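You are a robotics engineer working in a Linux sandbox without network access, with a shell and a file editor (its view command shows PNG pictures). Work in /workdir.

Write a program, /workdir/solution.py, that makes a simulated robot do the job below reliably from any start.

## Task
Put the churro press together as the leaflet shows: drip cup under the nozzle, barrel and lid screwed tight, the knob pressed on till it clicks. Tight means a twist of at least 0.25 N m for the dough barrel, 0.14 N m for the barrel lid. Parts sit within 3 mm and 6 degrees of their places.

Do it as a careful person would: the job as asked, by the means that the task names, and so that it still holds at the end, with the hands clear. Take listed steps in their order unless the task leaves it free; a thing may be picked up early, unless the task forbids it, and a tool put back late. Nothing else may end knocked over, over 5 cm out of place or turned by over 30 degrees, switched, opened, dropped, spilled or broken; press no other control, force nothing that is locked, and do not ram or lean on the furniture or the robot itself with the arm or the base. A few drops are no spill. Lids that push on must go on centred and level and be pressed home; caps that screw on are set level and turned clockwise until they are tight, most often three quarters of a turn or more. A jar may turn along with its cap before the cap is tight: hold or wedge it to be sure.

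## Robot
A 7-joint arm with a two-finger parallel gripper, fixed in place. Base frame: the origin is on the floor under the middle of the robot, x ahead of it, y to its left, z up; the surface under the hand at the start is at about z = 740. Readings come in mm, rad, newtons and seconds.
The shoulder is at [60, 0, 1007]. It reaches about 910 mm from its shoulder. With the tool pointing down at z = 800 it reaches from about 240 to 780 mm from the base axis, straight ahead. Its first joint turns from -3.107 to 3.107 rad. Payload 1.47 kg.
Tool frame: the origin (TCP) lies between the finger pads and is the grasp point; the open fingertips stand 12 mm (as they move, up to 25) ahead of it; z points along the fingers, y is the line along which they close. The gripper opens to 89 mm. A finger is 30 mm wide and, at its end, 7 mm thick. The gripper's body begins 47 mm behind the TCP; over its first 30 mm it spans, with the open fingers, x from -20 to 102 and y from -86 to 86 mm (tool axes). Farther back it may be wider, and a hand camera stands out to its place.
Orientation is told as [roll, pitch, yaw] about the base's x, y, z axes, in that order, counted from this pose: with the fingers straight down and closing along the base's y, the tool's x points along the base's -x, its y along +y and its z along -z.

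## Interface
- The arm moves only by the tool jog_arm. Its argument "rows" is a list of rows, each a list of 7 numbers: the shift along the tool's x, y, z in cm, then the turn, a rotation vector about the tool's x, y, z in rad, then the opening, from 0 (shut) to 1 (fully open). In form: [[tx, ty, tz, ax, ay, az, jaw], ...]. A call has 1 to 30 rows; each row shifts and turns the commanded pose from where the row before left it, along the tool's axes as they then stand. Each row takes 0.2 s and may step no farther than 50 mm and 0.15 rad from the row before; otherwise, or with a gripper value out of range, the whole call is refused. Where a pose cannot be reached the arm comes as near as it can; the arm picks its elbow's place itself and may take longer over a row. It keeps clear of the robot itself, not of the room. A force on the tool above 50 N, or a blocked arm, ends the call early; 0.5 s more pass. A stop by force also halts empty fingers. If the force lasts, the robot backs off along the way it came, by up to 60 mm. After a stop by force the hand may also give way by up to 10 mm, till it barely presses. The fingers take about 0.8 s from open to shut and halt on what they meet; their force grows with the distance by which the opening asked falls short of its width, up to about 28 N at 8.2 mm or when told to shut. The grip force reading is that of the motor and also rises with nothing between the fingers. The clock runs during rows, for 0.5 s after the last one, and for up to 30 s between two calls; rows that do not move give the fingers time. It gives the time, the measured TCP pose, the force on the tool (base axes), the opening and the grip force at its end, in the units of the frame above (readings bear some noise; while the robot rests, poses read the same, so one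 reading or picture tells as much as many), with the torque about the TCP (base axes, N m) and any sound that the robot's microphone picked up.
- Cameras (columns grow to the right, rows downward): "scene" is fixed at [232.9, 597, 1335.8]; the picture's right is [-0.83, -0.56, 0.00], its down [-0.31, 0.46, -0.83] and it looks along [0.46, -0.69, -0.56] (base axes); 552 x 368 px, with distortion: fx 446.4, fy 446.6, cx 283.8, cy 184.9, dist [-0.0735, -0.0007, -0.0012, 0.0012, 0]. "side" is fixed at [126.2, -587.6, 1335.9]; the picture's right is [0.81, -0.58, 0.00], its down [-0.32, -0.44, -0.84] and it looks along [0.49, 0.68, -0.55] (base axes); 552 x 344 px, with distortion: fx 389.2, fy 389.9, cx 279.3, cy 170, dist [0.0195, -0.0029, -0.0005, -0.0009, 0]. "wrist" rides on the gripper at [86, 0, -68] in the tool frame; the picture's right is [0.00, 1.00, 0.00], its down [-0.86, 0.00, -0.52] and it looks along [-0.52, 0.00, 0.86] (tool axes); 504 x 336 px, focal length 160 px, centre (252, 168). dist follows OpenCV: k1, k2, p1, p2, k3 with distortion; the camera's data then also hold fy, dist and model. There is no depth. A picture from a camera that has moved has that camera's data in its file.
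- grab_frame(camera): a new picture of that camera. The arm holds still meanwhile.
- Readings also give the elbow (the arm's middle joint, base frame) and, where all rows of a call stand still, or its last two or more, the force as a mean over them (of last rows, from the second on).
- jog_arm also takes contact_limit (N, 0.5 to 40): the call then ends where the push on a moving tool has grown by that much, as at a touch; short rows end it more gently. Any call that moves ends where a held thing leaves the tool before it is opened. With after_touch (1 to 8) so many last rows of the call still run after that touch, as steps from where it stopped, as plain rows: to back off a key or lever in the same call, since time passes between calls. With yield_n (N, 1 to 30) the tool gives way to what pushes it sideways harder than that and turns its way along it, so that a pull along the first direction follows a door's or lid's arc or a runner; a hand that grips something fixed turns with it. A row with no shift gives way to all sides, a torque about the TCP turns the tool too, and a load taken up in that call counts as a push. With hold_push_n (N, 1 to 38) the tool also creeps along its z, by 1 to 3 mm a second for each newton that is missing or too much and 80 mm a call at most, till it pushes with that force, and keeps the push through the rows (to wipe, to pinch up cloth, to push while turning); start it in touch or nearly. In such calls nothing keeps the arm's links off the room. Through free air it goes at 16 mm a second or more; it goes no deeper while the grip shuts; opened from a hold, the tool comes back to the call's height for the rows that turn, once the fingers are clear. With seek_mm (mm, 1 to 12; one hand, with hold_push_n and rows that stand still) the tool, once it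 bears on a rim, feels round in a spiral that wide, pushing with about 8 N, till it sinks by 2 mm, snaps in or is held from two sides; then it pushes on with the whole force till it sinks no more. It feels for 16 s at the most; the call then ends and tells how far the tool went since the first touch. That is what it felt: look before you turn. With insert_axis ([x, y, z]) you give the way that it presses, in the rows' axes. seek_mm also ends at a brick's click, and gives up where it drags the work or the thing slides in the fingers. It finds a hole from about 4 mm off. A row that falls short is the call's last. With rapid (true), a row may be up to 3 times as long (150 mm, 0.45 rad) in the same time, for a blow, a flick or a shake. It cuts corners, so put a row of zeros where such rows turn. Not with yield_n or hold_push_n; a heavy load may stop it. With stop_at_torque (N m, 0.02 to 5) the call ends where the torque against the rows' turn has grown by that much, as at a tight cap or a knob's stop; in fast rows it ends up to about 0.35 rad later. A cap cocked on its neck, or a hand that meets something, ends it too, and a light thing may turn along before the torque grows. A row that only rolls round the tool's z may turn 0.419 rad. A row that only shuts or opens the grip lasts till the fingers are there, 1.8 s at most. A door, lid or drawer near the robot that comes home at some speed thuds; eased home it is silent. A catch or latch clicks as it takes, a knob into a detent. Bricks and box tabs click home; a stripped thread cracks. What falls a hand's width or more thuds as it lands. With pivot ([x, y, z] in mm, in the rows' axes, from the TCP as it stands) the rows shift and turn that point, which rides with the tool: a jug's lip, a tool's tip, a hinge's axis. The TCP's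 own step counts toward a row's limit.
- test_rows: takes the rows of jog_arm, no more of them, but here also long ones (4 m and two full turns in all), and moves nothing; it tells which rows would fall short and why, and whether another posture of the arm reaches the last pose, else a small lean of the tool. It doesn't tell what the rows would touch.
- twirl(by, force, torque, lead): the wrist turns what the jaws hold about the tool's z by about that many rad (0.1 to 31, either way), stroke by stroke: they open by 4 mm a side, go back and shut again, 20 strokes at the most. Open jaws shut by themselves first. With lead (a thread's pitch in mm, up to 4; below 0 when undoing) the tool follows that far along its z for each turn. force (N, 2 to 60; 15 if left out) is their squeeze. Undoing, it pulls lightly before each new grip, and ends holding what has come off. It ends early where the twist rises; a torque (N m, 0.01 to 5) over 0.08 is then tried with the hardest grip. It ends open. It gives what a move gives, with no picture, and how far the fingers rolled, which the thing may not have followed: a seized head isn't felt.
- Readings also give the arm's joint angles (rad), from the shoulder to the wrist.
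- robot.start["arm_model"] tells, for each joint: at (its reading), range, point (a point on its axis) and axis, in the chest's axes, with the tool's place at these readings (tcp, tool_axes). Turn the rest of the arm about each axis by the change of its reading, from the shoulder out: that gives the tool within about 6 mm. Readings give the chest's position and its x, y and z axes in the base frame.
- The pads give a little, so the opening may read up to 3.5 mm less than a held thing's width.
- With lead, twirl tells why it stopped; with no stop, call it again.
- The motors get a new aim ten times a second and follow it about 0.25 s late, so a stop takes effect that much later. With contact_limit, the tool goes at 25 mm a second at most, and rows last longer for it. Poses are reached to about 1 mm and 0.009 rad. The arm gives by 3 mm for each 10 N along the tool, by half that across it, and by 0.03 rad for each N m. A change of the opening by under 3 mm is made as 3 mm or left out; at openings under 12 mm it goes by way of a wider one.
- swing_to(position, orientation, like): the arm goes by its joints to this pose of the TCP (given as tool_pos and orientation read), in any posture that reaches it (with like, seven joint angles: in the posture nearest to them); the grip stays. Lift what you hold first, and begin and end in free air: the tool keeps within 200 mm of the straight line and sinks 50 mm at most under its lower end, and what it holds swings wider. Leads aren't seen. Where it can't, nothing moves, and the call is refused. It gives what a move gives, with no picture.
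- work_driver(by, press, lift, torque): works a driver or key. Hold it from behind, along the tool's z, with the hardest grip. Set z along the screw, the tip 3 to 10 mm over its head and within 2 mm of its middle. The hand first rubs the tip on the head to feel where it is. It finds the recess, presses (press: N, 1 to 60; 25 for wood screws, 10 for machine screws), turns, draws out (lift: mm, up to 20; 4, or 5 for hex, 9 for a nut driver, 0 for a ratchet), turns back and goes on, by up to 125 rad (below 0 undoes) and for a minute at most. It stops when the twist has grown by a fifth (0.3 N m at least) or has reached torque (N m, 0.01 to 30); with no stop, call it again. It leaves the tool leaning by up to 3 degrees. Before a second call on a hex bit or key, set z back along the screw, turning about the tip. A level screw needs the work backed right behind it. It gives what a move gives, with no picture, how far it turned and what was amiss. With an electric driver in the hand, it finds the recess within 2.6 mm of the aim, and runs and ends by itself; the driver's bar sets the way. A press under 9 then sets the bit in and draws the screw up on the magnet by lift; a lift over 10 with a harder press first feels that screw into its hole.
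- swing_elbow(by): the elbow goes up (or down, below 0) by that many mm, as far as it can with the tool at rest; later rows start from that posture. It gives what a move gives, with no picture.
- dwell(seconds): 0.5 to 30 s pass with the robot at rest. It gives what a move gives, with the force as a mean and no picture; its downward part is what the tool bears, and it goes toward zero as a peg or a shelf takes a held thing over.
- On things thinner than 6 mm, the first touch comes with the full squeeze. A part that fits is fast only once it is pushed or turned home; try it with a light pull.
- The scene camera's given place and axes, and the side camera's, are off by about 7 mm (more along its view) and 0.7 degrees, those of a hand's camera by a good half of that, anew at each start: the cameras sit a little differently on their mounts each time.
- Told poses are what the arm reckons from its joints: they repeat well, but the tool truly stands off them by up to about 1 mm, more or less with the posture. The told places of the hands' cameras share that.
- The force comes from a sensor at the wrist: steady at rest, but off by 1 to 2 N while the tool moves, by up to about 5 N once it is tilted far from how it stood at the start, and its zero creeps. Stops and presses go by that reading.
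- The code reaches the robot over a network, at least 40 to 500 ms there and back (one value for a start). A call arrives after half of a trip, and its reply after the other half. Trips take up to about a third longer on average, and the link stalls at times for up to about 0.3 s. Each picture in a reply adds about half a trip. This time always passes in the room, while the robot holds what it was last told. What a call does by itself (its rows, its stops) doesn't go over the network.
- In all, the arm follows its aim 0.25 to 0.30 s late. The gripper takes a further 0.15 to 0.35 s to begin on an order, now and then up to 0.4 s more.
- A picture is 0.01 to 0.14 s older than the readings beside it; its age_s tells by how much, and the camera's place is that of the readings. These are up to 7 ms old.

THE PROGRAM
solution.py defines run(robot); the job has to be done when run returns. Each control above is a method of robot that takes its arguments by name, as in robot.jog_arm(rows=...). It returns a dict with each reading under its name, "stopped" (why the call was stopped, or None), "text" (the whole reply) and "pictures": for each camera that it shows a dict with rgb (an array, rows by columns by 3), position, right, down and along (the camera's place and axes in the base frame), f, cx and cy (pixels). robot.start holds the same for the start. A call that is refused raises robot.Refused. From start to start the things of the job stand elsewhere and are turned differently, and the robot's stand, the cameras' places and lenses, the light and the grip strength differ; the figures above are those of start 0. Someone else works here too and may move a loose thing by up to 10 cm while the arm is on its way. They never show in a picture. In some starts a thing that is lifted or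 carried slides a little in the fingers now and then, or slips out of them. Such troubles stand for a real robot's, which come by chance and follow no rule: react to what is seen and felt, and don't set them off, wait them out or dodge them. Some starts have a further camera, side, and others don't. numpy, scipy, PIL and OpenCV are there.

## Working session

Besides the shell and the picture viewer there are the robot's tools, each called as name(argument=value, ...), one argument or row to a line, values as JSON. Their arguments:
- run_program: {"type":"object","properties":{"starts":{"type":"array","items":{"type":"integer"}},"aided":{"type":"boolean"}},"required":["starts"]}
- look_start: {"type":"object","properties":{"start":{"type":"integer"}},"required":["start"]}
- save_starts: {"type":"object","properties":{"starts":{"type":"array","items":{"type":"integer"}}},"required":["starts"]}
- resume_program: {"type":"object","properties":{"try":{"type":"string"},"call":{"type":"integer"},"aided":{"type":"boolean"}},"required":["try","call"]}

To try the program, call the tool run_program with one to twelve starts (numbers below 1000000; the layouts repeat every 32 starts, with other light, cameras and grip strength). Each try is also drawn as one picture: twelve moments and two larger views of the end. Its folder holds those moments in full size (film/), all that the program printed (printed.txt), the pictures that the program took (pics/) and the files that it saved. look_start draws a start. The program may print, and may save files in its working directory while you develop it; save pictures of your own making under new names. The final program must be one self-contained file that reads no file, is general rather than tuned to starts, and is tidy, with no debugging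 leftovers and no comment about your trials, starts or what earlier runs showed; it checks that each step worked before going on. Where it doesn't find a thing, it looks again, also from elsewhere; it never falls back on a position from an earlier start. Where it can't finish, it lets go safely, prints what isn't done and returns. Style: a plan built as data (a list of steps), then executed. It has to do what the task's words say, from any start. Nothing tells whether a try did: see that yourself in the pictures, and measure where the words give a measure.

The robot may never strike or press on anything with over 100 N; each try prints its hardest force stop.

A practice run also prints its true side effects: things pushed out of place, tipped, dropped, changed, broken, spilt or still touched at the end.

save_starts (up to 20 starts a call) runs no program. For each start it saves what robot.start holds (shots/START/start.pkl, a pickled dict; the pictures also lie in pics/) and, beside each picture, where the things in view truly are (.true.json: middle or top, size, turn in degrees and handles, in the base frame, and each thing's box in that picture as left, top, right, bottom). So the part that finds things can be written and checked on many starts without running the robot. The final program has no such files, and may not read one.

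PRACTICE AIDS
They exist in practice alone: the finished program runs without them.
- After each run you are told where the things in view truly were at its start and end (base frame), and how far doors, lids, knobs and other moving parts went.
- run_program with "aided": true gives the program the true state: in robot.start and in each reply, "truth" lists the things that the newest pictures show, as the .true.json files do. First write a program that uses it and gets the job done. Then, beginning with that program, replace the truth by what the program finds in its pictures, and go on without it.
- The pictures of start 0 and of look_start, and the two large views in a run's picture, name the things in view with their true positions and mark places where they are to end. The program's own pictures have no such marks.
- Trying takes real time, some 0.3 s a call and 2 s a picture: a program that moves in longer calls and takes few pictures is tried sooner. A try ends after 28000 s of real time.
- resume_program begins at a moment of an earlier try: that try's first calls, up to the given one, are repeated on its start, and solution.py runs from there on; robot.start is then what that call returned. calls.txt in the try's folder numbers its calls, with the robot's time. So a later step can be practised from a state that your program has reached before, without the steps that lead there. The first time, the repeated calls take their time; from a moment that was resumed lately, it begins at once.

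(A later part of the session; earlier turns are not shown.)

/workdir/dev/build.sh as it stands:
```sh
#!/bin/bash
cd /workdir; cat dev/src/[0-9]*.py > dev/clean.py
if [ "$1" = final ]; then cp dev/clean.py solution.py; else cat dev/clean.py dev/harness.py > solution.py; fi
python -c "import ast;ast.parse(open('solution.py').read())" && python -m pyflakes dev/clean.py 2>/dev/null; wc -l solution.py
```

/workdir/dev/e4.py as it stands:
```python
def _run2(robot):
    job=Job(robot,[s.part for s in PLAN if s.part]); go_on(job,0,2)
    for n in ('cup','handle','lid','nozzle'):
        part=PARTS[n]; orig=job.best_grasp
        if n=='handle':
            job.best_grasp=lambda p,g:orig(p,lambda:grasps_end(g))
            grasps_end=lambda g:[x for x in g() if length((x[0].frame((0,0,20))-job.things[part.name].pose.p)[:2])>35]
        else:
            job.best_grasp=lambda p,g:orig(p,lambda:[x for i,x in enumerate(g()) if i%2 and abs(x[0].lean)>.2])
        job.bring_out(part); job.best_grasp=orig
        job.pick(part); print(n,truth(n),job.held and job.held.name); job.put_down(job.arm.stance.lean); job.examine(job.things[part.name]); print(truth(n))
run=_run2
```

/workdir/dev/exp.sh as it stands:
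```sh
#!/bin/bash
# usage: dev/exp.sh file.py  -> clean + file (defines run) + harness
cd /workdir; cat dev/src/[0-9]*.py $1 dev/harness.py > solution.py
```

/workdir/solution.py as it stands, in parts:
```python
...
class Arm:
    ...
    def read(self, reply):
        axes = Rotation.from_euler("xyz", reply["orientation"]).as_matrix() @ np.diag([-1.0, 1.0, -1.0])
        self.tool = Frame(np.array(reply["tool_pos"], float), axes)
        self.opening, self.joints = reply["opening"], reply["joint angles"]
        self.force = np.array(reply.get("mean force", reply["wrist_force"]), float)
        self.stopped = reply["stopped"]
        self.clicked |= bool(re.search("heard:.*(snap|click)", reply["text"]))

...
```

```bash
cd /workdir; cat dev/src/4_arm.py; cat dev/harness.py
```

```text
# ------------------------------------------------------------------ moving

SHOULDER = np.array([60.0, 0.0, 1007.0])
WRIST = np.array([0.0, 0.0, -247.0])    # in the tool frame
ARM_RADIUS = 52.0
ELBOW_UP = [0, 0, 0, 1.6, 0, 1.6, 0]    # joint angles
WIDE = 88.7     # the gripper's full opening
GIVE = 0.29     # mm that the arm gives, at the least, for each newton along the tool


class Setback(Exception):
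    """Something did not go as planned; the step may be tried again."""


def azimuth(point):
    return np.arctan2(point[1] - SHOULDER[1], point[0] - SHOULDER[0])


@dataclass(frozen=True)
class Stance:
    """A pose of the tool, fingers down. The camera is on the side it is facing; lean swings the tips that way."""
    p: np.ndarray
    facing: float
    lean: float = 0.0

    @property
    def frame(self):
        return Frame(self.p, turn(self.facing * UP) @ turn((0, -self.lean, 0)) @ np.diag([1.0, -1.0, -1.0]))

    @staticmethod
    def putting(point, place, facing, lean=0.0):
        """The stance that puts a point of the tool frame at a place."""
        return Stance(place - Stance(np.zeros(3), facing, lean).frame(point), facing, lean)

    def moved(self, shift):
        return replace(self, p=self.p + shift)

    def toward(self, other, share):
        return Stance(self.p + share * (other.p - self.p), self.facing + share * (other.facing - self.facing),
                      self.lean + share * (other.lean - self.lean))

    def path(self, other, spacing):
        """Stances on the straight way to another; no part of the hand goes much over spacing between them."""
        way = length(other.p - self.p) + 100 * np.hypot(other.facing - self.facing, other.lean - self.lean)
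        count = int(way / spacing) + 1
        return [self.toward(other, (k + 1) / count) for k in range(count)]

    def arm_line(self):
        """Points along the middle of the wrist and the forearm, where these lie lowest."""
        wrist = self.frame(WRIST)
        toward = (SHOULDER - wrist) / length(SHOULDER - wrist)
        return np.array([self.frame((0, 0, -205)), *(wrist + way * toward for way in range(0, 300, 40))])

    def slack(self):
        """How much farther the arm could stretch."""
        x, y, z = self.frame.local(SHOULDER) - WRIST
        return 649 - np.hypot(z, np.hypot(x, y) - 76)

    def reachable(self):
        clear_of_body = length(self.frame(WRIST)[:2]) > 280
        return clear_of_body and self.slack() > 7 and abs(self.facing - azimuth(self.p)) < 2.3

    def drawn_in(self):
        """The nearest stance toward the robot that the arm can stretch to."""
        stance = self
        while stance.slack() < 9 and stance.p[0] > 300:
            stance = stance.moved(-4 * heading(azimuth(self.p)))
        return stance


class Arm:
    """The robot's controls in terms of stances."""

    def __init__(self, robot):
        self.robot = robot
        self.clicked = False    # whether a click was heard since this was last cleared
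        self.read(robot.start)
        self.jaw = min(self.opening, WIDE)
        self.rigs = [self.tool.inverse() @ camera_frame(robot.start["pictures"]["wrist"])]

    def read(self, reply):
        axes = Rotation.from_euler("xyz", reply["orientation"]).as_matrix() @ np.diag([-1.0, 1.0, -1.0])
        self.tool = Frame(np.array(reply["tool_pos"], float), axes)
        self.opening, self.joints = reply["opening"], reply["joint angles"]
        self.force = np.array(reply.get("mean force", reply["wrist_force"]), float)
        self.stopped = reply["stopped"]
        self.clicked |= bool(re.search("heard:.*(snap|click)", reply["text"]))

    @property
    def stance(self):
        rough = azimuth(self.tool.p) - self.joints[4] - self.joints[6]
        facing = np.arctan2(self.tool.R[0, 1], -self.tool.R[1, 1])
        return Stance(self.tool.p, rough + wrap(facing - rough), np.arcsin(self.tool.R[2, 0]))

    def look(self):
        """A view of the hand camera. Each one adds to what is known of that camera's told pose on the tool."""
        picture = self.robot.grab_frame(camera="wrist")["pictures"]["wrist"]
        self.rigs.append(self.tool.inverse() @ camera_frame(picture))
        axes = Rotation.from_matrix([rig.R for rig in self.rigs]).mean().as_matrix()
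        view = View(picture, Frame(np.mean([rig.p for rig in self.rigs], 0), axes), self.opening)
        self.tool = view.tool
        return view

    def jog(self, steps, **options):
        """Runs steps (shift in mm and turn, both in the tool's axes) till they end or one is stopped."""
        rows = [[*(float(mm) / 10 for mm in step[:3]), *map(float, step[3:]), self.jaw / WIDE] for step in steps]
        for first in range(0, len(rows), 30):
            self.read(self.robot.jog_arm(rows=rows[first:first + 30], **options))
            if self.stopped:
                return

    def steps(self, goal, pace):
        start = self.stance
        swing = np.hypot(goal.facing - start.facing, goal.lean - start.lean)
        count = int(max(length(goal.p - start.p) / pace, swing / 0.12)) + 1
        frames = [self.tool] + [start.toward(goal, (k + 1) / count).frame for k in range(count)]
        changes = [a.inverse() @ b for a, b in zip(frames, frames[1:])]
        return [np.r_[change.p, Rotation.from_matrix(change.R).as_rotvec()] for change in changes]

    def move(self, goal, pace=35.0):
        """Goes straight to a stance through free air."""
        for _ in range(3):
            self.jog(self.steps(goal, pace) + [np.zeros(6)])
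            if self.stopped:
                raise Setback(f"the arm was stopped: {self.stopped}")
            if length(self.tool.p - goal.p) < 4:
                return
        raise Setback("the arm did not get where it was sent")

    def settle(self, goal, point=(0, 0, 0), within=0.8):
        """Trims the pose till a point of the tool frame is right over the place it has in the goal."""
        for _ in range(4):
            miss = goal.frame(point) - self.tool(point)
            askew = Rotation.from_matrix(self.tool.R.T @ goal.frame.R).as_rotvec()
            if length(miss[:2]) < within and abs(miss[2]) < 1 and length(askew) < 0.016:
                return
            askew *= 0.8 * (length(askew) > 0.013)
            gain = 0.6 if length(miss) < 1.5 else 1.0
            self.jog([np.r_[gain * miss @ self.tool.R - np.cross(askew, point), askew], np.zeros(6)])
            if self.stopped:
                raise Setback(f"the arm was stopped: {self.stopped}")

    def feel(self, shift, pace=2.0, limit=4.0):
        """Shifts the tool slowly; True if it met something on the way."""
        count = int(length(shift) / pace) + 1
        self.jog([np.r_[shift @ self.tool.R / count, 0, 0, 0]] * count, contact_limit=limit)
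        if self.stopped and "as much as was asked" not in self.stopped:
            raise Setback(f"the arm was stopped: {self.stopped}")
        return bool(self.stopped)

    def press(self, force, rows=5, **options):
        """Pushes straight down."""
        self.jog([np.zeros(6)] * rows, hold_push_n=force, insert_axis=(-UP @ self.tool.R).tolist(), **options)

    def press_till_click(self, limit):
        """Pushes down harder and harder, up to a limit, and eases off again."""
        down, depth = np.r_[-UP @ self.tool.R, 0, 0, 0], 0.0
        while not self.clicked and self.force[2] < limit - 3 and depth < 60:
            step = min(GIVE * (limit - self.force[2]), 6)
            self.jog([step / 2 * down] * 2 + [np.zeros(6)] * 2)
            depth += step
            if self.stopped:
                return
        self.jog([-depth / 5 * down] * 5)

    def grip(self, opening):
        self.jaw = min(opening, WIDE)
        self.jog([np.zeros(6)])

    def tighten(self, torque, lead):
        """Turns what is between the fingers clockwise, stroke by stroke; True if the twist rose to the torque."""
        for _ in range(3):
            self.read(self.robot.twirl(by=16, force=25, torque=torque, lead=lead))
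            self.jaw = min(self.opening, WIDE)
            if self.stopped:
                break
        return "torque" in (self.stopped or "")

    def wound_up(self):
        """Whether the joints have drifted toward the ends of their ranges."""
        return max(abs(self.joints[2]), abs(self.joints[4])) > 1.1 or self.joints[5] < -0.3 or abs(self.joints[6]) > 2.8

    def unwind(self, goal):
        """Swings to a stance with the elbow up and the other joints near the middle of their ranges."""
        angles = Rotation.from_matrix(goal.frame.R @ np.diag([-1.0, 1.0, -1.0])).as_euler("xyz")
        self.read(self.robot.swing_to(position=goal.p.tolist(), orientation=angles.tolist(), like=ELBOW_UP))


# ======================= development harness =======================
import pickle as _pk, time as _tm, traceback as _tb
np.set_printoptions(suppress=True,precision=1,linewidth=200)
_LOG=[]; _TR={}
def _brief(r):
    skip=('t:','tool_pos','orientation','wrist_force','moment','opening','finger_force','joint','elbow','chest','mean force','stopped')
    ex=[l for l in r['text'].split('\n') if not l.startswith(skip)]
    return f"t{r['t']} {r['tool_pos']} {r['orientation']} F{r.get('mean force',r['wrist_force'])} o{r['opening']} g{r['finger_force']} {r['stopped'] or ''} {ex or ''}"
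class _Robot:
    def __init__(s,r): s.r=r; s.start=r.start; s.Refused=r.Refused; s.n=0; s.last=r.start; s.shots=[]
    def __getattr__(s,name):
        def call(**kw):
            if _J: _ST[s.n]=_snap(_J[0])
            r=getattr(s.r,name)(**kw); s.n+=1
            for t in r.get('truth',[]) or []: _TR[t['name']]=t
            if name=='grab_frame':
                s.shots.append({'pictures':r['pictures'],'truth':r.get('truth'),'state':s.last,'rig':_snap(_J[0])['rig'] if _J else None,'call':s.n}); _say(f'#{s.n} PIC {len(s.shots)-1}')
            else:
                s.last=r; _say(f"#{s.n} {name[:4]}{len(kw.get('rows',[]))} {({k:v for k,v in kw.items() if k not in('rows','insert_axis')}) or ''} {_brief(r)}")
            return r
        return call
_F=open('log.txt','w')
def _say(*a): print(*a,file=_F,flush=True)
def _err(thing):
    t=_TR.get({'stand':'press stand','press':'press stand'}.get(thing.name,thing.name))
    if t is None or thing.pose is None: return ""
    if not hasattr(thing.shape.solids[0],"top"): thing=replace(thing,shape=RING)
    c=thing.pose((18,0,47) if thing.name in('stand','press') else (0,0,thing.shape.height/2))
    return f"err{c-np.array(t['centre'])} true{t['centre']} y{t['yaw']:.0f} tilt{t['tilt']}"
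def _enc(sh):
    N={k:v for k,v in globals().items() if isinstance(v,Shape)}
    def so(x):
        if isinstance(x,Mapped): return (so(x.solid),x.matrix,x.shift)
        return next((k,i) for k,v in N.items() for i,y in enumerate(v.solids) if y is x)
    return next((k for k,v in N.items() if v is sh),None) or ('STAND' if len(sh.solids)>1 else 'RING',[so(x) for x in sh.solids],sh.shiny)
def _wrap_sight(name):
    f=getattr(Sight,name)
    def g(self,views,thing,others,*a,**k):
        before=thing.pose; m=[]; me=Sight.merit
        def merit(s,v,t,o):
            x=me(s,v,t,o); m.append(f"{s.support(v,t,o):.2f}/{s.tint(v,t,o):.2f}"); return x
        Sight.merit=merit
        ok=f(self,views,thing,others,*a,**k); Sight.merit=me
        p=thing.pose
        _say(f"     {name} {thing.name} {'ok' if ok else 'FAILED'} {' '.join(m[:6])}",*([] if p is None else [p.p,f"y{np.degrees(p.yaw):.1f} tilt{np.degrees(p.tilt):.1f}",'' if before is None else f"d{p.p-before.p}",_err(thing)]))
        _LOG.append((name,len(_R[0].shots)-1,len(views),thing.name,ok,mvec(self.mount),{t.name:(t.pose.p,t.pose.R,_enc(t.shape)) for t in [*others,thing] if t.pose is not None},None if before is None else (before.p,before.R)))
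        return ok
    setattr(Sight,name,g)
def mvec(m): return np.r_[m.p,Rotation.from_matrix(m.R).as_rotvec()*100]
_wrap_sight('confirm'); _wrap_sight('search'); _wrap_sight('study')
def _wrap_job(name):
    f=getattr(Job,name)
    def g(self,*a,**k):
        _say(f"== {name} {getattr(a[0],'name','') if a else ''}"); return f(self,*a,**k)
    setattr(Job,name,g)
for _n in ('pick','present','insert','inspect','find','let_go','recover','turn_up','put_down','examine','take','coax','measure_stand'):
    if hasattr(Job,_n): _wrap_job(_n)
_J=[]; _ST={}
_ji=Job.__init__
def _jinit(s,*a): _ji(s,*a); _J[:]=[s]
Job.__init__=_jinit
def _snap(j):
    f=lambda p:None if p is None else (p.p,p.R)
    return dict(mount=f(j.sight.mount),things={n:f(t.pose) for n,t in j.things.items()},trays=[f(t.pose) for t in j.trays],leaflet=j.leaflet and f(j.leaflet.pose),
        measured=j.measured,mounted=[t.name for t in j.mounted],placed=j.placed and j.placed.name,held=j.held and j.held.name,grip=f(j.grip),clicked=j.arm.clicked,jaw=j.arm.jaw,rig=(np.mean([r.p for r in j.arm.rigs],0),Rotation.from_matrix([r.R for r in j.arm.rigs]).mean().as_matrix()),misread=j.misread)
PARTS={s.part.name.split()[-1]:s.part for s in PLAN if s.part}
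def restore(robot,run,call,st=None):
    st=st or _pk.load(open(f'/workdir/runs/{run}/states.pkl','rb'))[call]; F=lambda e:None if e is None else Frame(*e)
    robot.start=dict(robot.start); robot.start['pictures']=robot.grab_frame(camera='wrist')['pictures']
    if 'tool_pos' not in robot.start: robot.start.update({k:v for k,v in robot.dwell(seconds=.5).items() if k!='pictures'})
    j=Job(robot,PARTS.values()); j.sight.mount=F(st['mount']); j.arm.rigs=[F(st['rig'])]*30; j.misread=st.get('misread'); j.arm.jaw=st['jaw']
    for n,e in st['things'].items(): j.things[n].pose=F(e)
    j.trays=[Thing('tray',TRAY,F(e)) for e in st['trays']]; j.leaflet=st['leaflet'] and Thing('leaflet',LEAFLET,F(st['leaflet']))
    j.measured=st['measured']; j.arm.clicked=st['clicked']; j.grip=F(st['grip']); j.mounted=[j.things[n] for n in st['mounted']]
    j.placed=j.things.get(st['placed']); j.held=j.things.get(st['held'])
    for p in PARTS.values():
        if j.things[p.name] in j.press(): j.things[p.name].shape=p.fitted or p.shape
    return j
def go_on(job,first,last=99):
    for step in PLAN[first:last]:
        if not carry_out(job,step,(Setback,job.arm.robot.Refused)): print('gave up',step.what); return False
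    return True
def truth(n):
    t=next(v for k,v in _TR.items() if k.endswith(n)); return t['centre'],t['tilt']
_si=Setback.__init__
def _sinit(s,*a): _say('!!!! SETBACK',*a); Exception.__init__(s,*a)
Setback.__init__=_sinit
_run=run; _R=[None]
def run(robot):
    r=_R[0]=_Robot(robot); t0=_tm.process_time()
    try: _run(r)
    except Exception: _say(_tb.format_exc()); print(_tb.format_exc()[-600:])
    finally:
        _pk.dump(r.shots,open('shots.pkl','wb')); _pk.dump(_LOG,open('fits.pkl','wb')); _pk.dump(_ST,open('states.pkl','wb')); _pk.dump(robot.start,open('start.pkl','wb'))
        print('calls',r.n,'pics',len(r.shots),'cpu',round(_tm.process_time()-t0))
```

```bash
cd /workdir; dev/exp.sh dev/e4.py; python -c "import ast;ast.parse(open('solution.py').read())"
```

```text
(no output)
```

run_program(
  starts=[0,4],
  aided=true,
)

```text
start 0: the program ran to its end; ended at 378 s after 200 calls; force stops 0; side effects: none; picture: runs/052_start0/film.png
truly, at the start (base frame, mm): press stand middle [635.0, -30.0, 787.0], turned -90.0 degrees; drip cup middle [570.0, -225.0, 753.0], turned -90.0 degrees; star nozzle middle [585.0, 255.0, 753.0], turned -90.0 degrees; sealing ring middle [585.0, 168.0, 755.0], turned -90.0 degrees; plunger middle [705.0, 165.0, 827.0], turned -90.0 degrees; cross handle middle [660.0, -270.0, 753.0], turned -90.0 degrees; dough barrel middle [705.0, 250.0, 799.0], turned -90.0 degrees; barrel lid middle [570.0, -312.0, 753.0], turned -90.0 degrees; top knob middle [727.0, -270.0, 756.0], turned -90.0 degrees; grey spares tray middle [645.0, -270.0, 746.0], turned -90.0 degrees
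truly, at the end (base frame, mm): press stand middle [635.0, -30.0, 787.0], turned -90.0 degrees; drip cup middle [431.0, -300.0, 749.0], turned -83.0 degrees; star nozzle middle [430.0, 300.0, 749.0], turned -134.0 degrees; sealing ring middle [585.0, 168.0, 755.0], turned -90.0 degrees; plunger middle [705.0, 165.0, 827.0], turned -90.0 degrees; cross handle middle [470.0, -100.0, 749.0], turned -13.0 degrees; dough barrel middle [705.0, 250.0, 799.0], turned -90.0 degrees; barrel lid middle [430.0, -200.0, 749.0], turned -99.0 degrees; top knob middle [727.0, -270.0, 756.0], turned -90.0 degrees; grey parts tray middle [645.0, 210.0, 746.0], turned -90.0 degrees
cup ([431.0, -301.0, 774.0], 0) drip cup
([431.0, -300.0, 749.0], 0)
handle ([471.0, -100.0, 774.0], 0) cross handle
([470.0, -100.0, 749.0], 0)
lid ([430.0, -200.0, 774.0], 1) barrel lid
([430.0, -200.0, 749.0], 0)
nozzle ([430.0, 301.0, 775.0], 0) star nozzle
([430.0, 300.0, 749.0], 0)
calls 200 pics 59 cpu 97

start 4: the program ran to its end; ended at 397 s after 201 calls; force stops 0; side effects: none; picture: runs/052_start4/film.png
truly, at the start (base frame, mm): press stand middle [638.0, -31.0, 787.0], turned -90.0 degrees; drip cup middle [564.0, -227.0, 753.0], turned -89.0 degrees; star nozzle middle [572.0, 247.0, 753.0], turned -87.0 degrees; sealing ring middle [578.0, 160.0, 755.0], turned -87.0 degrees; plunger middle [698.0, 164.0, 827.0], turned -87.0 degrees; cross handle middle [655.0, -270.0, 753.0], turned -89.0 degrees; dough barrel middle [693.0, 249.0, 799.0], turned -87.0 degrees; barrel lid middle [566.0, -314.0, 753.0], turned -89.0 degrees; top knob middle [722.0, -269.0, 756.0], turned -89.0 degrees; grey spares tray middle [640.0, -271.0, 746.0], turned -89.0 degrees
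truly, at the end (base frame, mm): press stand middle [638.0, -31.0, 787.0], turned -90.0 degrees; drip cup middle [430.0, -301.0, 749.0], turned -77.0 degrees; star nozzle middle [430.0, 300.0, 749.0], turned -142.0 degrees; sealing ring middle [578.0, 160.0, 755.0], turned -87.0 degrees; plunger middle [698.0, 164.0, 827.0], turned -87.0 degrees; cross handle middle [470.0, -100.0, 749.0], turned -14.0 degrees; dough barrel middle [693.0, 249.0, 799.0], turned -87.0 degrees; barrel lid middle [431.0, -201.0, 749.0], turned -85.0 degrees; top knob middle [722.0, -269.0, 756.0], turned -89.0 degrees; grey parts tray middle [635.0, 206.0, 746.0], turned -87.0 degrees
cup ([431.0, -300.0, 774.0], 1) drip cup
([430.0, -301.0, 749.0], 0)
handle ([626.0, -279.0, 778.0], 0) cross handle
([470.0, -100.0, 749.0], 0)
lid ([430.0, -199.0, 774.0], 0) barrel lid
([431.0, -201.0, 749.0], 0)
nozzle ([430.0, 300.0, 774.0], 0) star nozzle
([430.0, 300.0, 749.0], 0)
calls 201 pics 61 cpu 111
```

```bash
cd /workdir; grep -n "== \|SETBACK\|cross handle" runs/052_start4/log.txt | sed -n 1,80p | cut -c1-220
```

```text
8:== find 
11:     search cross handle ok 0.81/0.81 0.44/0.54 0.39/0.63 0.20/0.14 0.21/0.18 [ 653.3 -270.9  742.9] y-88.9 tilt0.0  err[-1.7 -0.9 -1.1] true[655.0, -270.0, 753.0] y-89 tilt0
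29:== take drip cup
36:     confirm cross handle ok 0.82/0.86 [ 655.8 -270.8  743.3] y-89.0 tilt0.0 d[ 1.2  0.1 -0. ] err[ 0.8 -0.8 -0.7] true[655.0, -270.0, 753.0] y-89 tilt0
48:== put_down 
56:== let_go 
59:== pick drip cup
60:== examine drip cup
68:== take drip cup
78:== put_down 
86:== let_go 
89:== examine drip cup
97:== take cross handle
103:     confirm cross handle ok 0.85/0.74 [ 655.3 -271.5  743.6] y-88.6 tilt0.0 d[-0.5 -0.7  0.3] err[ 0.3 -1.5 -0.4] true[655.0, -270.0, 753.0] y-89 tilt0
107:     confirm cross handle FAILED 0.13/0.02 [ 655.3 -271.5  743.6] y-88.6 tilt0.0 d[0. 0. 0.] err[29.3  7.5 -0.4] true[626.0, -279.0, 753.0] y-90 tilt0
112:     confirm cross handle FAILED 0.24/0.04 [ 655.3 -271.5  743.6] y-88.6 tilt0.0 d[0. 0. 0.] err[29.3  7.5 -0.4] true[626.0, -279.0, 753.0] y-90 tilt0
114:== find 
123:     search cross handle ok 0.80/0.82 0.44/0.45 0.42/0.57 0.07/0.17 0.28/0.02 0.49/0.68 [ 627.  -279.9  744.7] y-89.3 tilt1.0  err[ 0.8 -0.9  0.7] true[626.0, -279.0, 753.0] y-90 tilt0
124:== pick cross handle
125:== examine cross handle
133:     study cross handle ok 0.82/0.63 [ 626.  -278.9  743.3] y-89.5 tilt0.0 d[-1.   1.  -1.4] err[ 0.   0.1 -0.7] true[626.0, -279.0, 753.0] y-90 tilt0
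134:== take cross handle
139:     confirm cross handle ok 0.81/0.61 [ 625.8 -278.9  743.3] y-89.5 tilt0.0 d[-0.2  0.  -0. ] err[-0.2  0.1 -0.7] true[626.0, -279.0, 753.0] y-90 tilt0
143:     confirm cross handle ok 0.87/0.43 [ 625.9 -278.7  743.7] y-89.4 tilt0.0 d[0.1 0.2 0.4] err[-0.1  0.3 -0.3] true[626.0, -279.0, 753.0] y-90 tilt0
149:     confirm cross handle ok 0.72/0.39 0.71/0.39 0.70/0.39 0.48/0.39 0.29/0.40 0.59/0.44 [ 625.9 -279.3  769.5] y-89.3 tilt0.3 d[ 0.1 -0.2  0.4] err[-0.1 -0.2  0.5] true[626.0, -279.0, 778.0] y-89 tilt0
150:== put_down 
155:     confirm cross handle ok 0.69/0.33 0.69/0.33 0.69/0.33 0.32/0.34 0.24/0.37 0.55/0.35 [470.2 -99.4 804.3] y-13.7 tilt0.3 d[ 0. -0.  0.] err[ 0.2 -0.4  0.3] true[470.0, -99.0, 813.0] y-14 tilt0
158:== let_go 
161:== examine cross handle
168:     study cross handle ok 0.87/0.60 [ 470.2 -100.4  739.4] y-13.7 tilt0.0 d[ 0.4 -0.6 -0.9] err[ 0.2 -0.4 -0.6] true[470.0, -100.0, 749.0] y-14 tilt0
169:== take barrel lid
188:== put_down 
196:== let_go 
199:== pick barrel lid
200:== examine barrel lid
208:== take barrel lid
219:== put_down 
227:== let_go 
230:== examine barrel lid
238:== take star nozzle
254:== put_down 
262:== let_go 
265:== pick star nozzle
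266:== examine star nozzle
274:== take star nozzle
283:== put_down 
291:== let_go 
294:== examine star nozzle
```

```bash
cd /workdir; cat dev/src/3_vision.py; cat dev/res.py
```

```text
# ------------------------------------------------------------------ seeing

SURE, LIKELY = 0.22, 0.17   # levels of Sight.merit
# How a thing may be off its supposed pose, as rows for Sight.fit.
ON_LEVEL = np.diag([5, 5, 0, 0, 0, 5])
RESTING = np.diag([5, 5, 1.5, 0, 0, 5])
ANYHOW = np.diag([5, 5, 4, 8, 8, 8])
WIDE_REACHES = (5, 5, 3.5, 2.2, 1.5)


def camera_frame(picture):
    u, _, v = np.linalg.svd(np.stack([picture[axis] for axis in ("right", "down", "along")], 1))
    return Frame(np.array(picture["position"], float), u @ v)


def likeness(rgb, colour, gains, shade=1.0):
    """How well pixels fit a named colour, from 0 to 1, once they are scaled by the gains."""
    red, green, blue = np.moveaxis(rgb * gains, -1, 0)
    total = red + green + blue + 30
    traits = np.stack([(red - green) / total, (green - blue) / total, np.log(shade * total / 3)], -1)
    middle, spread = COLOURS[colour]
    glare = 0.35 * (rgb.max(-1) > 235)
    return np.maximum(np.exp(-0.5 * (((traits - middle) / spread) ** 2).sum(-1)), glare)


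class View:
    """A picture of the hand camera; rig is that camera's told pose on the tool."""
    PALM = (30, 0, -47)     # the gripper's body fills the picture below this point of the tool frame

    def __init__(self, picture, rig, opening):
        self.image = gaussian_filter(picture["rgb"].astype(np.float32), (0.6, 0.6, 0))
        self.focal, self.middle = picture["f"], np.array([picture["cx"], picture["cy"]]) - 0.5
        self.told = camera_frame(picture)
        self.tool = self.told @ rig.inverse()
        self.hand = Thing("fingers", Shape("black", (*fingers(opening), Pads(opening))), self.tool)
        self.earlier = None     # a view of the bare background from the same place

    def pixels(self, camera, points):
        seen = camera.local(points)
        return self.middle + self.focal * seen[..., :2] / np.maximum(seen[..., 2:], 1.0)

    def frames(self, camera, points):
        """Which points lie inside the picture."""
        column, row = np.moveaxis(self.pixels(camera, points), -1, 0)
        return ((camera.local(points)[..., 2] > 20) & (row > 4) & (row < self.pixels(camera, self.tool(self.PALM))[1])
                & (column > 4) & (column < self.image.shape[1] - 5))

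    def colours(self, pixels):
        where = [pixels[..., 1], pixels[..., 0]]
        return np.stack([map_coordinates(self.image[..., k], where, order=1, mode="nearest") for k in range(3)], -1)

    def edges(self, pixels, normals, reach):
        """Offset (px) of the best colour edge along each normal, and how far it can be trusted (0 to 1)."""
        grain = max(0.25, reach / 10)
        steps = grain * np.arange(-np.ceil(reach / grain) - 4, np.ceil(reach / grain) + 5)
        colours = self.colours(pixels[:, None] + normals[:, None] * steps[:, None])
        slope, steps = length(colours[:, 4:] - colours[:, :-4]), steps[2:-2]
        peaks = (slope[:, 1:-1] >= slope[:, 2:]) & (slope[:, 1:-1] > slope[:, :-2])
        worth = slope[:, 1:-1] * peaks * np.exp(-(steps[1:-1] / reach) ** 2)
        rows, best = np.arange(len(pixels)), worth.argmax(1) + 1
        before, peak, after = (slope[rows, best + k] for k in (-1, 0, 1))
        between = np.clip(0.5 * (before - after) / np.minimum(before - 2 * peak + after, -1e-6), -1, 1)
        faint = 2.2 + 0.045 * colours.mean((1, 2))
        return steps[best] + grain * between, peaks.any(1) * peak ** 2 / (peak ** 2 + faint ** 2)


class Sight:
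    """Finds things in views and measures them by their edges."""

    def __init__(self):
        self.mount = Frame.upright((0, 0, 0))     # where the camera truly sits, in its told frame
        self.gains = np.ones(3)                   # what evens out its colour cast and brightness

    def camera(self, view):
        return view.told @ self.mount

    def visible(self, view, thing, points, others):
        camera = self.camera(view)
        free = view.frames(camera, points)
        for other in {thing, view.hand, *others} - {None} if thing is not view.hand else ():
            local, eye = other.pose.local(points), other.pose.local(camera.p)
            for solid in other.shape.solids:
                free &= ~solid.hides(local, eye, -0.15 if other is thing else 0.6)
        return free

    def match(self, view, thing, others, reach):
        """The thing's visible edge points (in its own frame), each with the edge found next to it."""
        camera = self.camera(view)
        eye = thing.pose.local(camera.p)
        spacing = 3 * length(eye) / view.focal
        points, tangents = (np.vstack(rows) for rows in zip(
            *(line for solid in thing.shape.solids for line in solid.edges(eye, spacing))))
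        free = self.visible(view, thing, thing.pose(points), others)
        points, tangents = points[free], tangents[free]
        pixels = view.pixels(camera, thing.pose(points))
        along = view.pixels(camera, thing.pose(points + 0.1 * tangents)) - pixels
        normals = along[:, ::-1] * (1, -1) / (length(along)[:, None] + 1e-9)
        offset, trust = view.edges(pixels, normals, reach)
        return points, normals, pixels + normals * offset[:, None], trust, offset

    def fit(self, views, freedoms, others=(), mount=None, reaches=(3.5, 2.2, 1.5, 1.2)):
        """Moves things till their edges lie on those in the views.

        freedoms tells for each thing how it may move: six rows of steps as for Frame.nudged, each as
        large as is plausible. With mount, such rows for the camera, that is fitted along with them.
        """
        things = list(freedoms)
        others = {*things, *others}
        starts, mount_start = [thing.pose for thing in things], self.mount
        bases = [*freedoms.values(), np.zeros((6, 6)) if mount is None else mount]
        state = np.zeros((len(bases), 6))
        for reach in reaches:
            matches = [(view, thing, self.match(view, thing, others, reach))
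                       for view in views for thing in things + [view.hand] * (mount is not None)]
            for _ in range(3):
                normal, pull = np.eye(state.size), -state.ravel()
                for view, thing, (points, normals, found, trust, _) in matches:
                    camera, pose = self.camera(view), thing.pose
                    seen = camera.local(pose(points))
                    miss = ((view.pixels(camera, pose(points)) - found) * normals).sum(1)
                    slope = np.c_[normals, -(normals * seen[:, :2]).sum(1) / seen[:, 2]] * view.focal / seen[:, 2:]
                    rows = np.zeros((len(points), *state.shape))
                    rows[:, -1] = -np.c_[slope, np.cross(seen, slope) / 100] @ bases[-1].T
                    if thing in freedoms:
                        way = slope @ camera.R.T
                        twist = np.cross(points @ pose.R.T, way) / 100
                        rows[:, things.index(thing)] = np.c_[way, twist] @ freedoms[thing].T
                    rows = rows.reshape(-1, state.size)
                    weight = 2 * trust / (1 + (miss / (0.25 * reach)) ** 2)
                    normal += rows.T @ (weight[:, None] * rows)
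                    pull = pull - rows.T @ (weight * miss)
                state += np.linalg.solve(normal, pull).reshape(state.shape)
                for thing, start, base, amounts in zip(things, starts, bases, state):
                    thing.pose = start.nudged(amounts @ base)
                self.mount = mount_start.nudged(state[-1] @ bases[-1])

    def marks(self, views, thing, others):
        """How well the views bear out each of the thing's visible edge points, in place and direction, from 0 to 1."""
        marks = []
        for view in views:
            _, normals, found, trust, offset = self.match(view, thing, others, 1.2)
            across, along = (length(view.colours(found + way) - view.colours(found - way))
                             for way in (0.5 * normals, normals[:, ::-1] * (1.5, -1.5)))
            marks.extend(trust * np.exp(-offset ** 2) * across ** 2 / (across ** 2 + 1.8 * along ** 2 + 1e-9))
        return np.array(marks)

    def support(self, views, thing, others=()):
        """The share of the thing's visible edges that the views bear out; 0 if too little of it shows."""
        marks = self.marks(views, thing, others)
        return marks.sum() / max(len(marks), 16)

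    def find_mount(self, views):
        """Places the camera on the hand by the outline of the open fingers."""
        tries = []
        for shift in product((-5, 5), (0,), (-12, 0, 12)):
            self.mount = Frame.upright(shift)
            self.fit(views, {}, mount=np.diag([6, 6, 10, 0, 0, 1.0]), reaches=(10, 7, 5, 3, 2))
            tries.append((sum(self.support([view], view.hand) for view in views), self.mount))
        self.mount = max(tries, key=lambda entry: entry[0])[1]

    def balance(self, views, trays):
        """Takes the camera's colour cast and brightness from the grey of the trays."""
        points = np.vstack([tray.pose(TRAY.solids[0].face()) for tray in trays])
        rgb = np.vstack([view.colours(view.pixels(self.camera(view), points[self.visible(view, None, points, ())]))
                         for view in views])
        self.gains = TRAY_GREY / np.clip(np.median(rgb, 0), 65, 185)

    def blot(self, view, things):
        """Paints some things out of a view, which leaves the background."""
        for thing in things:
            pixels = view.pixels(self.camera(view), thing.skin()).astype(np.int32)
            cv2.fillConvexPoly(view.image, cv2.convexHull(pixels), (999, 999, 999))

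    def resemblance(self, view, points, colour, shades=(1.0,)):
        """How well the view has a colour at some points, from 0 to 1; what is known background does not count."""
        rgb = view.colours(view.pixels(self.camera(view), points))
        marks = np.max([likeness(rgb, colour, self.gains, shade) for shade in shades], 0)
        if view.earlier:
            before = view.earlier.colours(view.earlier.pixels(self.camera(view.earlier), points))
            marks = marks * np.minimum(np.abs(np.log((rgb + 20) / (before + 20))).max(-1) / 0.2, 1) ** 2
        return marks

    def tint(self, views, thing, others=()):
        """How well the visible part of the thing's first solid has its colour, in the light or in the hand's shade."""
        points, marks = thing.pose(thing.shape.solids[0].coat()), []
        for view in views:
            shades = (1.0, 2.0) if length(thing.pose.p - view.tool.p) < 230 else (1.0,)
            shown = points[self.visible(view, thing, points, others)]
            marks.extend(self.resemblance(view, shown, thing.shape.colour, shades))
        return sum(marks) / max(len(marks), 4)

    def plan_view(self, views, grid, colour, others):
        """Maps of the views on a level grid: two that tell the strength and direction of edges, and one of a colour."""
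        maps, cover, coarse = 0.0, 0.0, grid[::4, ::4]
        for view in views:
            rgb = view.colours(view.pixels(self.camera(view), grid))
            dx, dy = np.gradient(rgb, axis=(0, 1))
            xx, xy, yy = (gaussian_filter((a * b).sum(-1), 0.8) for a, b in ((dx, dx), (dx, dy), (dy, dy)))
            shown = self.visible(view, None, coarse.reshape(-1, 3), others).reshape(coarse.shape[:2])
            shown = np.kron(shown, np.ones((4, 4)))[:grid.shape[0], :grid.shape[1]]
            traits = [(yy - xx) / (xx + yy + 60), -2 * xy / (xx + yy + 60), self.resemblance(view, grid, colour)]
            maps, cover = maps + shown * np.stack(traits), cover + shown
        return (maps / np.maximum(cover, 1)).astype(np.float32)

    def guesses(self, views, shape, height, area, count, others=(), fall=UPRIGHT):
        """The likeliest poses of a shape that rests at a height in an area, by its outline and colour from above."""
        lie, aslant = turn(fall), abs(np.sin(length(fall))) > 0.1
        solids = [Mapped(solid, lie) for solid in shape.solids[:None if aslant else 1]]
        lines = [line for solid in solids for line in solid.edges(1e4 * UP, 1.0) if len(line[0]) > 1]
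        outline, tangents = (np.vstack(rows) for rows in zip(*lines))
        shares = np.concatenate([length(np.gradient(points[:, :2], axis=0)).clip(0, 8) for points, _ in lines])
        middle = np.r_[(outline.min(0) + outline.max(0))[:2] / 2, (shape.skin() @ lie.T)[:, 2].min()]
        outline, inside = outline - middle, (solids[0].coat() if aslant else solids[0].face()) - middle
        extent = length(outline[:, :2]).max()
        cell = 2.0 if extent < 70 else 3.0
        size = int(extent / cell) + 2
        level = height + (outline[:, 2].mean() if aslant else outline[:, 2].max())
        grid = np.stack(np.meshgrid(*(np.arange(a - size * cell, b + size * cell, cell) for a, b in zip(*area)),
                                    [level], indexing="ij"), -1)[:, :, 0]
        maps = self.plan_view(views, grid, shape.colour, others)

        def average(layer, points, weights):
            kernel = np.zeros((2 * size + 1, 2 * size + 1), np.float32)
            np.add.at(kernel, tuple(np.round(points[:, :2] / cell).astype(int).T + size), weights)
            return cv2.filter2D(maps[layer], -1, kernel)[size:-size, size:-size]

        span = PI if aslant else PI / 2
        yaws = np.arange(-span, span, 2 * cell / extent) if aslant or shape.period else np.zeros(1)
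        scores, shares = [], shares / shares.sum()
        for yaw in yaws:
            axes, angles = turn(yaw * UP).T, 2 * (np.arctan2(tangents[:, 1], tangents[:, 0]) + yaw)
            edge = sum(average(k, outline @ axes, shares * wave(angles)) for k, wave in enumerate((np.cos, np.sin)))
            scores.append(np.maximum(edge, 0) * (0.1 + average(2, inside @ axes, 1 / len(inside))))
        best, which, places = np.max(scores, 0), np.argmax(scores, 0), grid[size:-size, size:-size, :2]
        poses = []
        for _ in range(count):
            peak = np.unravel_index(best.argmax(), best.shape)
            for flip in (0, PI) if shape.period > PI else (0,):
                poses.append(Frame.upright((*places[peak], height), yaws[which[peak]] + flip) @ Frame(-middle, lie))
            best[length(places - places[peak]) < 0.7 * extent] = 0
        return poses

    def merit(self, views, thing, others):
        """How surely the thing is where it is supposed to be; SURE or more if it is."""
        least = 0.8 if thing.shape.shiny else 0.3
        return self.support(views, thing, others) * min(1.0, least + 2 * self.tint(views, thing, others))

    def choose(self, views, thing, others, poses, freedom, reaches, sure=SURE):
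        """Fits the thing from some poses, the likeliest first, and gives it the best outcome if that is a sure one."""
        others = [other for other in others if other is not thing]
        best, found = -1.0, None
        for pose in poses:
            guess = replace(thing, pose=pose)
            self.fit(views, {guess: freedom}, others, reaches=reaches)
            merit = self.merit(views, guess, others)
            if merit > best + 0.04:
                best, found = merit, guess.pose
        if best >= sure:
            thing.pose = found
        return best >= sure

    def confirm(self, views, thing, others, freedom=RESTING, shifts=(0,), sure=SURE):
        """Refines the thing's pose if it is about where it was supposed to be, or at one of the shifts from there."""
        poses = [Frame(thing.pose.p + shift, thing.pose.R) for shift in shifts]
        return self.choose(views, thing, others, poses, freedom, (5, 3.5, 2.2, 1.5, 1.2), sure)

    def search(self, views, thing, others, area, fallen=False, barred=()):
        """Looks for the thing in an area, but not at the barred places; with fallen also for one that lies over."""
        others = [other for other in others if other is not thing]
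        poses = self.guesses(views, thing.shape, TABLE + thing.shape.rest, area, 5, others)
        for fall in thing.shape.falls if fallen else ():
            poses += self.guesses(views, thing.shape, TABLE + TRAY_FLOOR, area, 4, others, fall)
        middles = [replace(thing, pose=pose).middle for pose in poses]
        poses = [pose for pose, middle in zip(poses, middles) if not any(other.covers(middle) for other in others)
                 and all(length(middle - place) > 20 for place in barred)]
        if fallen:
            return self.choose(views, thing, others, poses, ANYHOW, WIDE_REACHES, LIKELY)
        return self.choose(views, thing, others, poses, np.diag([5, 5, 5, 0, 0, 5]), WIDE_REACHES)

    def study(self, views, thing, others, gap_under):
        """Works out from close views how a thing lies about its supposed middle; False if it isn't there."""
        shape, others = thing.shape, [other for other in others if other is not thing]
        centre = Frame.upright(-shape.height / 2 * UP)
        extent = length(centre(shape.skin())).max()
        along = thing.pose.R[:, 0 if shape.period else 2]
        yaws = np.arctan2(along[1], along[0]) + np.arange(0, 2 * PI, PI / 4 if extent < 40 else PI)
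        lies = [turn(yaw * UP) @ turn(fall) for fall in (UPRIGHT, *shape.falls)
                for yaw in yaws[:None if abs(np.sin(length(fall))) > 0.1 else 1]]
        starts = [(lies[0], np.diag([5, 5, 4, 0, 0, 8]), 1.15)]
        for lie in [*lies, thing.pose.R]:
            axes = lie.T[1:] if shape.period else lie.T[:2]
            freedom = np.r_[ANYHOW[:3], np.c_[np.zeros((2, 3)), 8 * axes], np.zeros((1, 6))]
            starts += [(turn(min(8 / extent, 0.3) * axis) @ lie, freedom, 1.0) for axis in (0 * UP, *axes, *-axes)]
        tries = []
        for lie, freedom, favour in starts:
            guess = replace(thing, pose=Frame(thing.middle, lie) @ centre)
            self.fit(views, {guess: freedom}, others, reaches=(7, *WIDE_REACHES, 1.2))
            evidence = np.maximum((self.marks(views, guess, others) - 0.15).sum(), 1e-3)
            tries.append((favour * evidence / (1 + (gap_under(guess) / 6) ** 2), guess))
        best = max(tries, key=lambda entry: entry[0])[1]
        thing.pose = best.pose
        return self.merit(views, best, others) >= SURE
# compact verdict from the truth saved with the last pictures of aided runs
import sys,glob,pickle,re,numpy as np
for d in sorted(glob.glob(f'/workdir/runs/{sys.argv[1]}*')):
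    log=open(d+'/log.txt').read()
    sb=re.findall(r'SETBACK (.*)',log); sk=len(re.findall('seek_mm',log))
    weak=[(m[0],float(m[1])) for m in re.findall(r'confirm ([a-z ]+) ok (\d\.\d\d)/',log) if float(m[1])<0.45]
    fails=re.findall(r'(?:confirm|search) ([a-z ]+) FAILED',log)
    print(d.split('/')[-1],'setbacks',sb,'seeks',sk,'fails',fails,'weak',weak,'thud' if 'thud' in log else '','CRASH' if 'Traceback' in log else '')
```

```bash
cd /workdir; dev/build.sh; awk 'length>120' dev/clean.py | wc -l
```

```text
1964 solution.py
0
```

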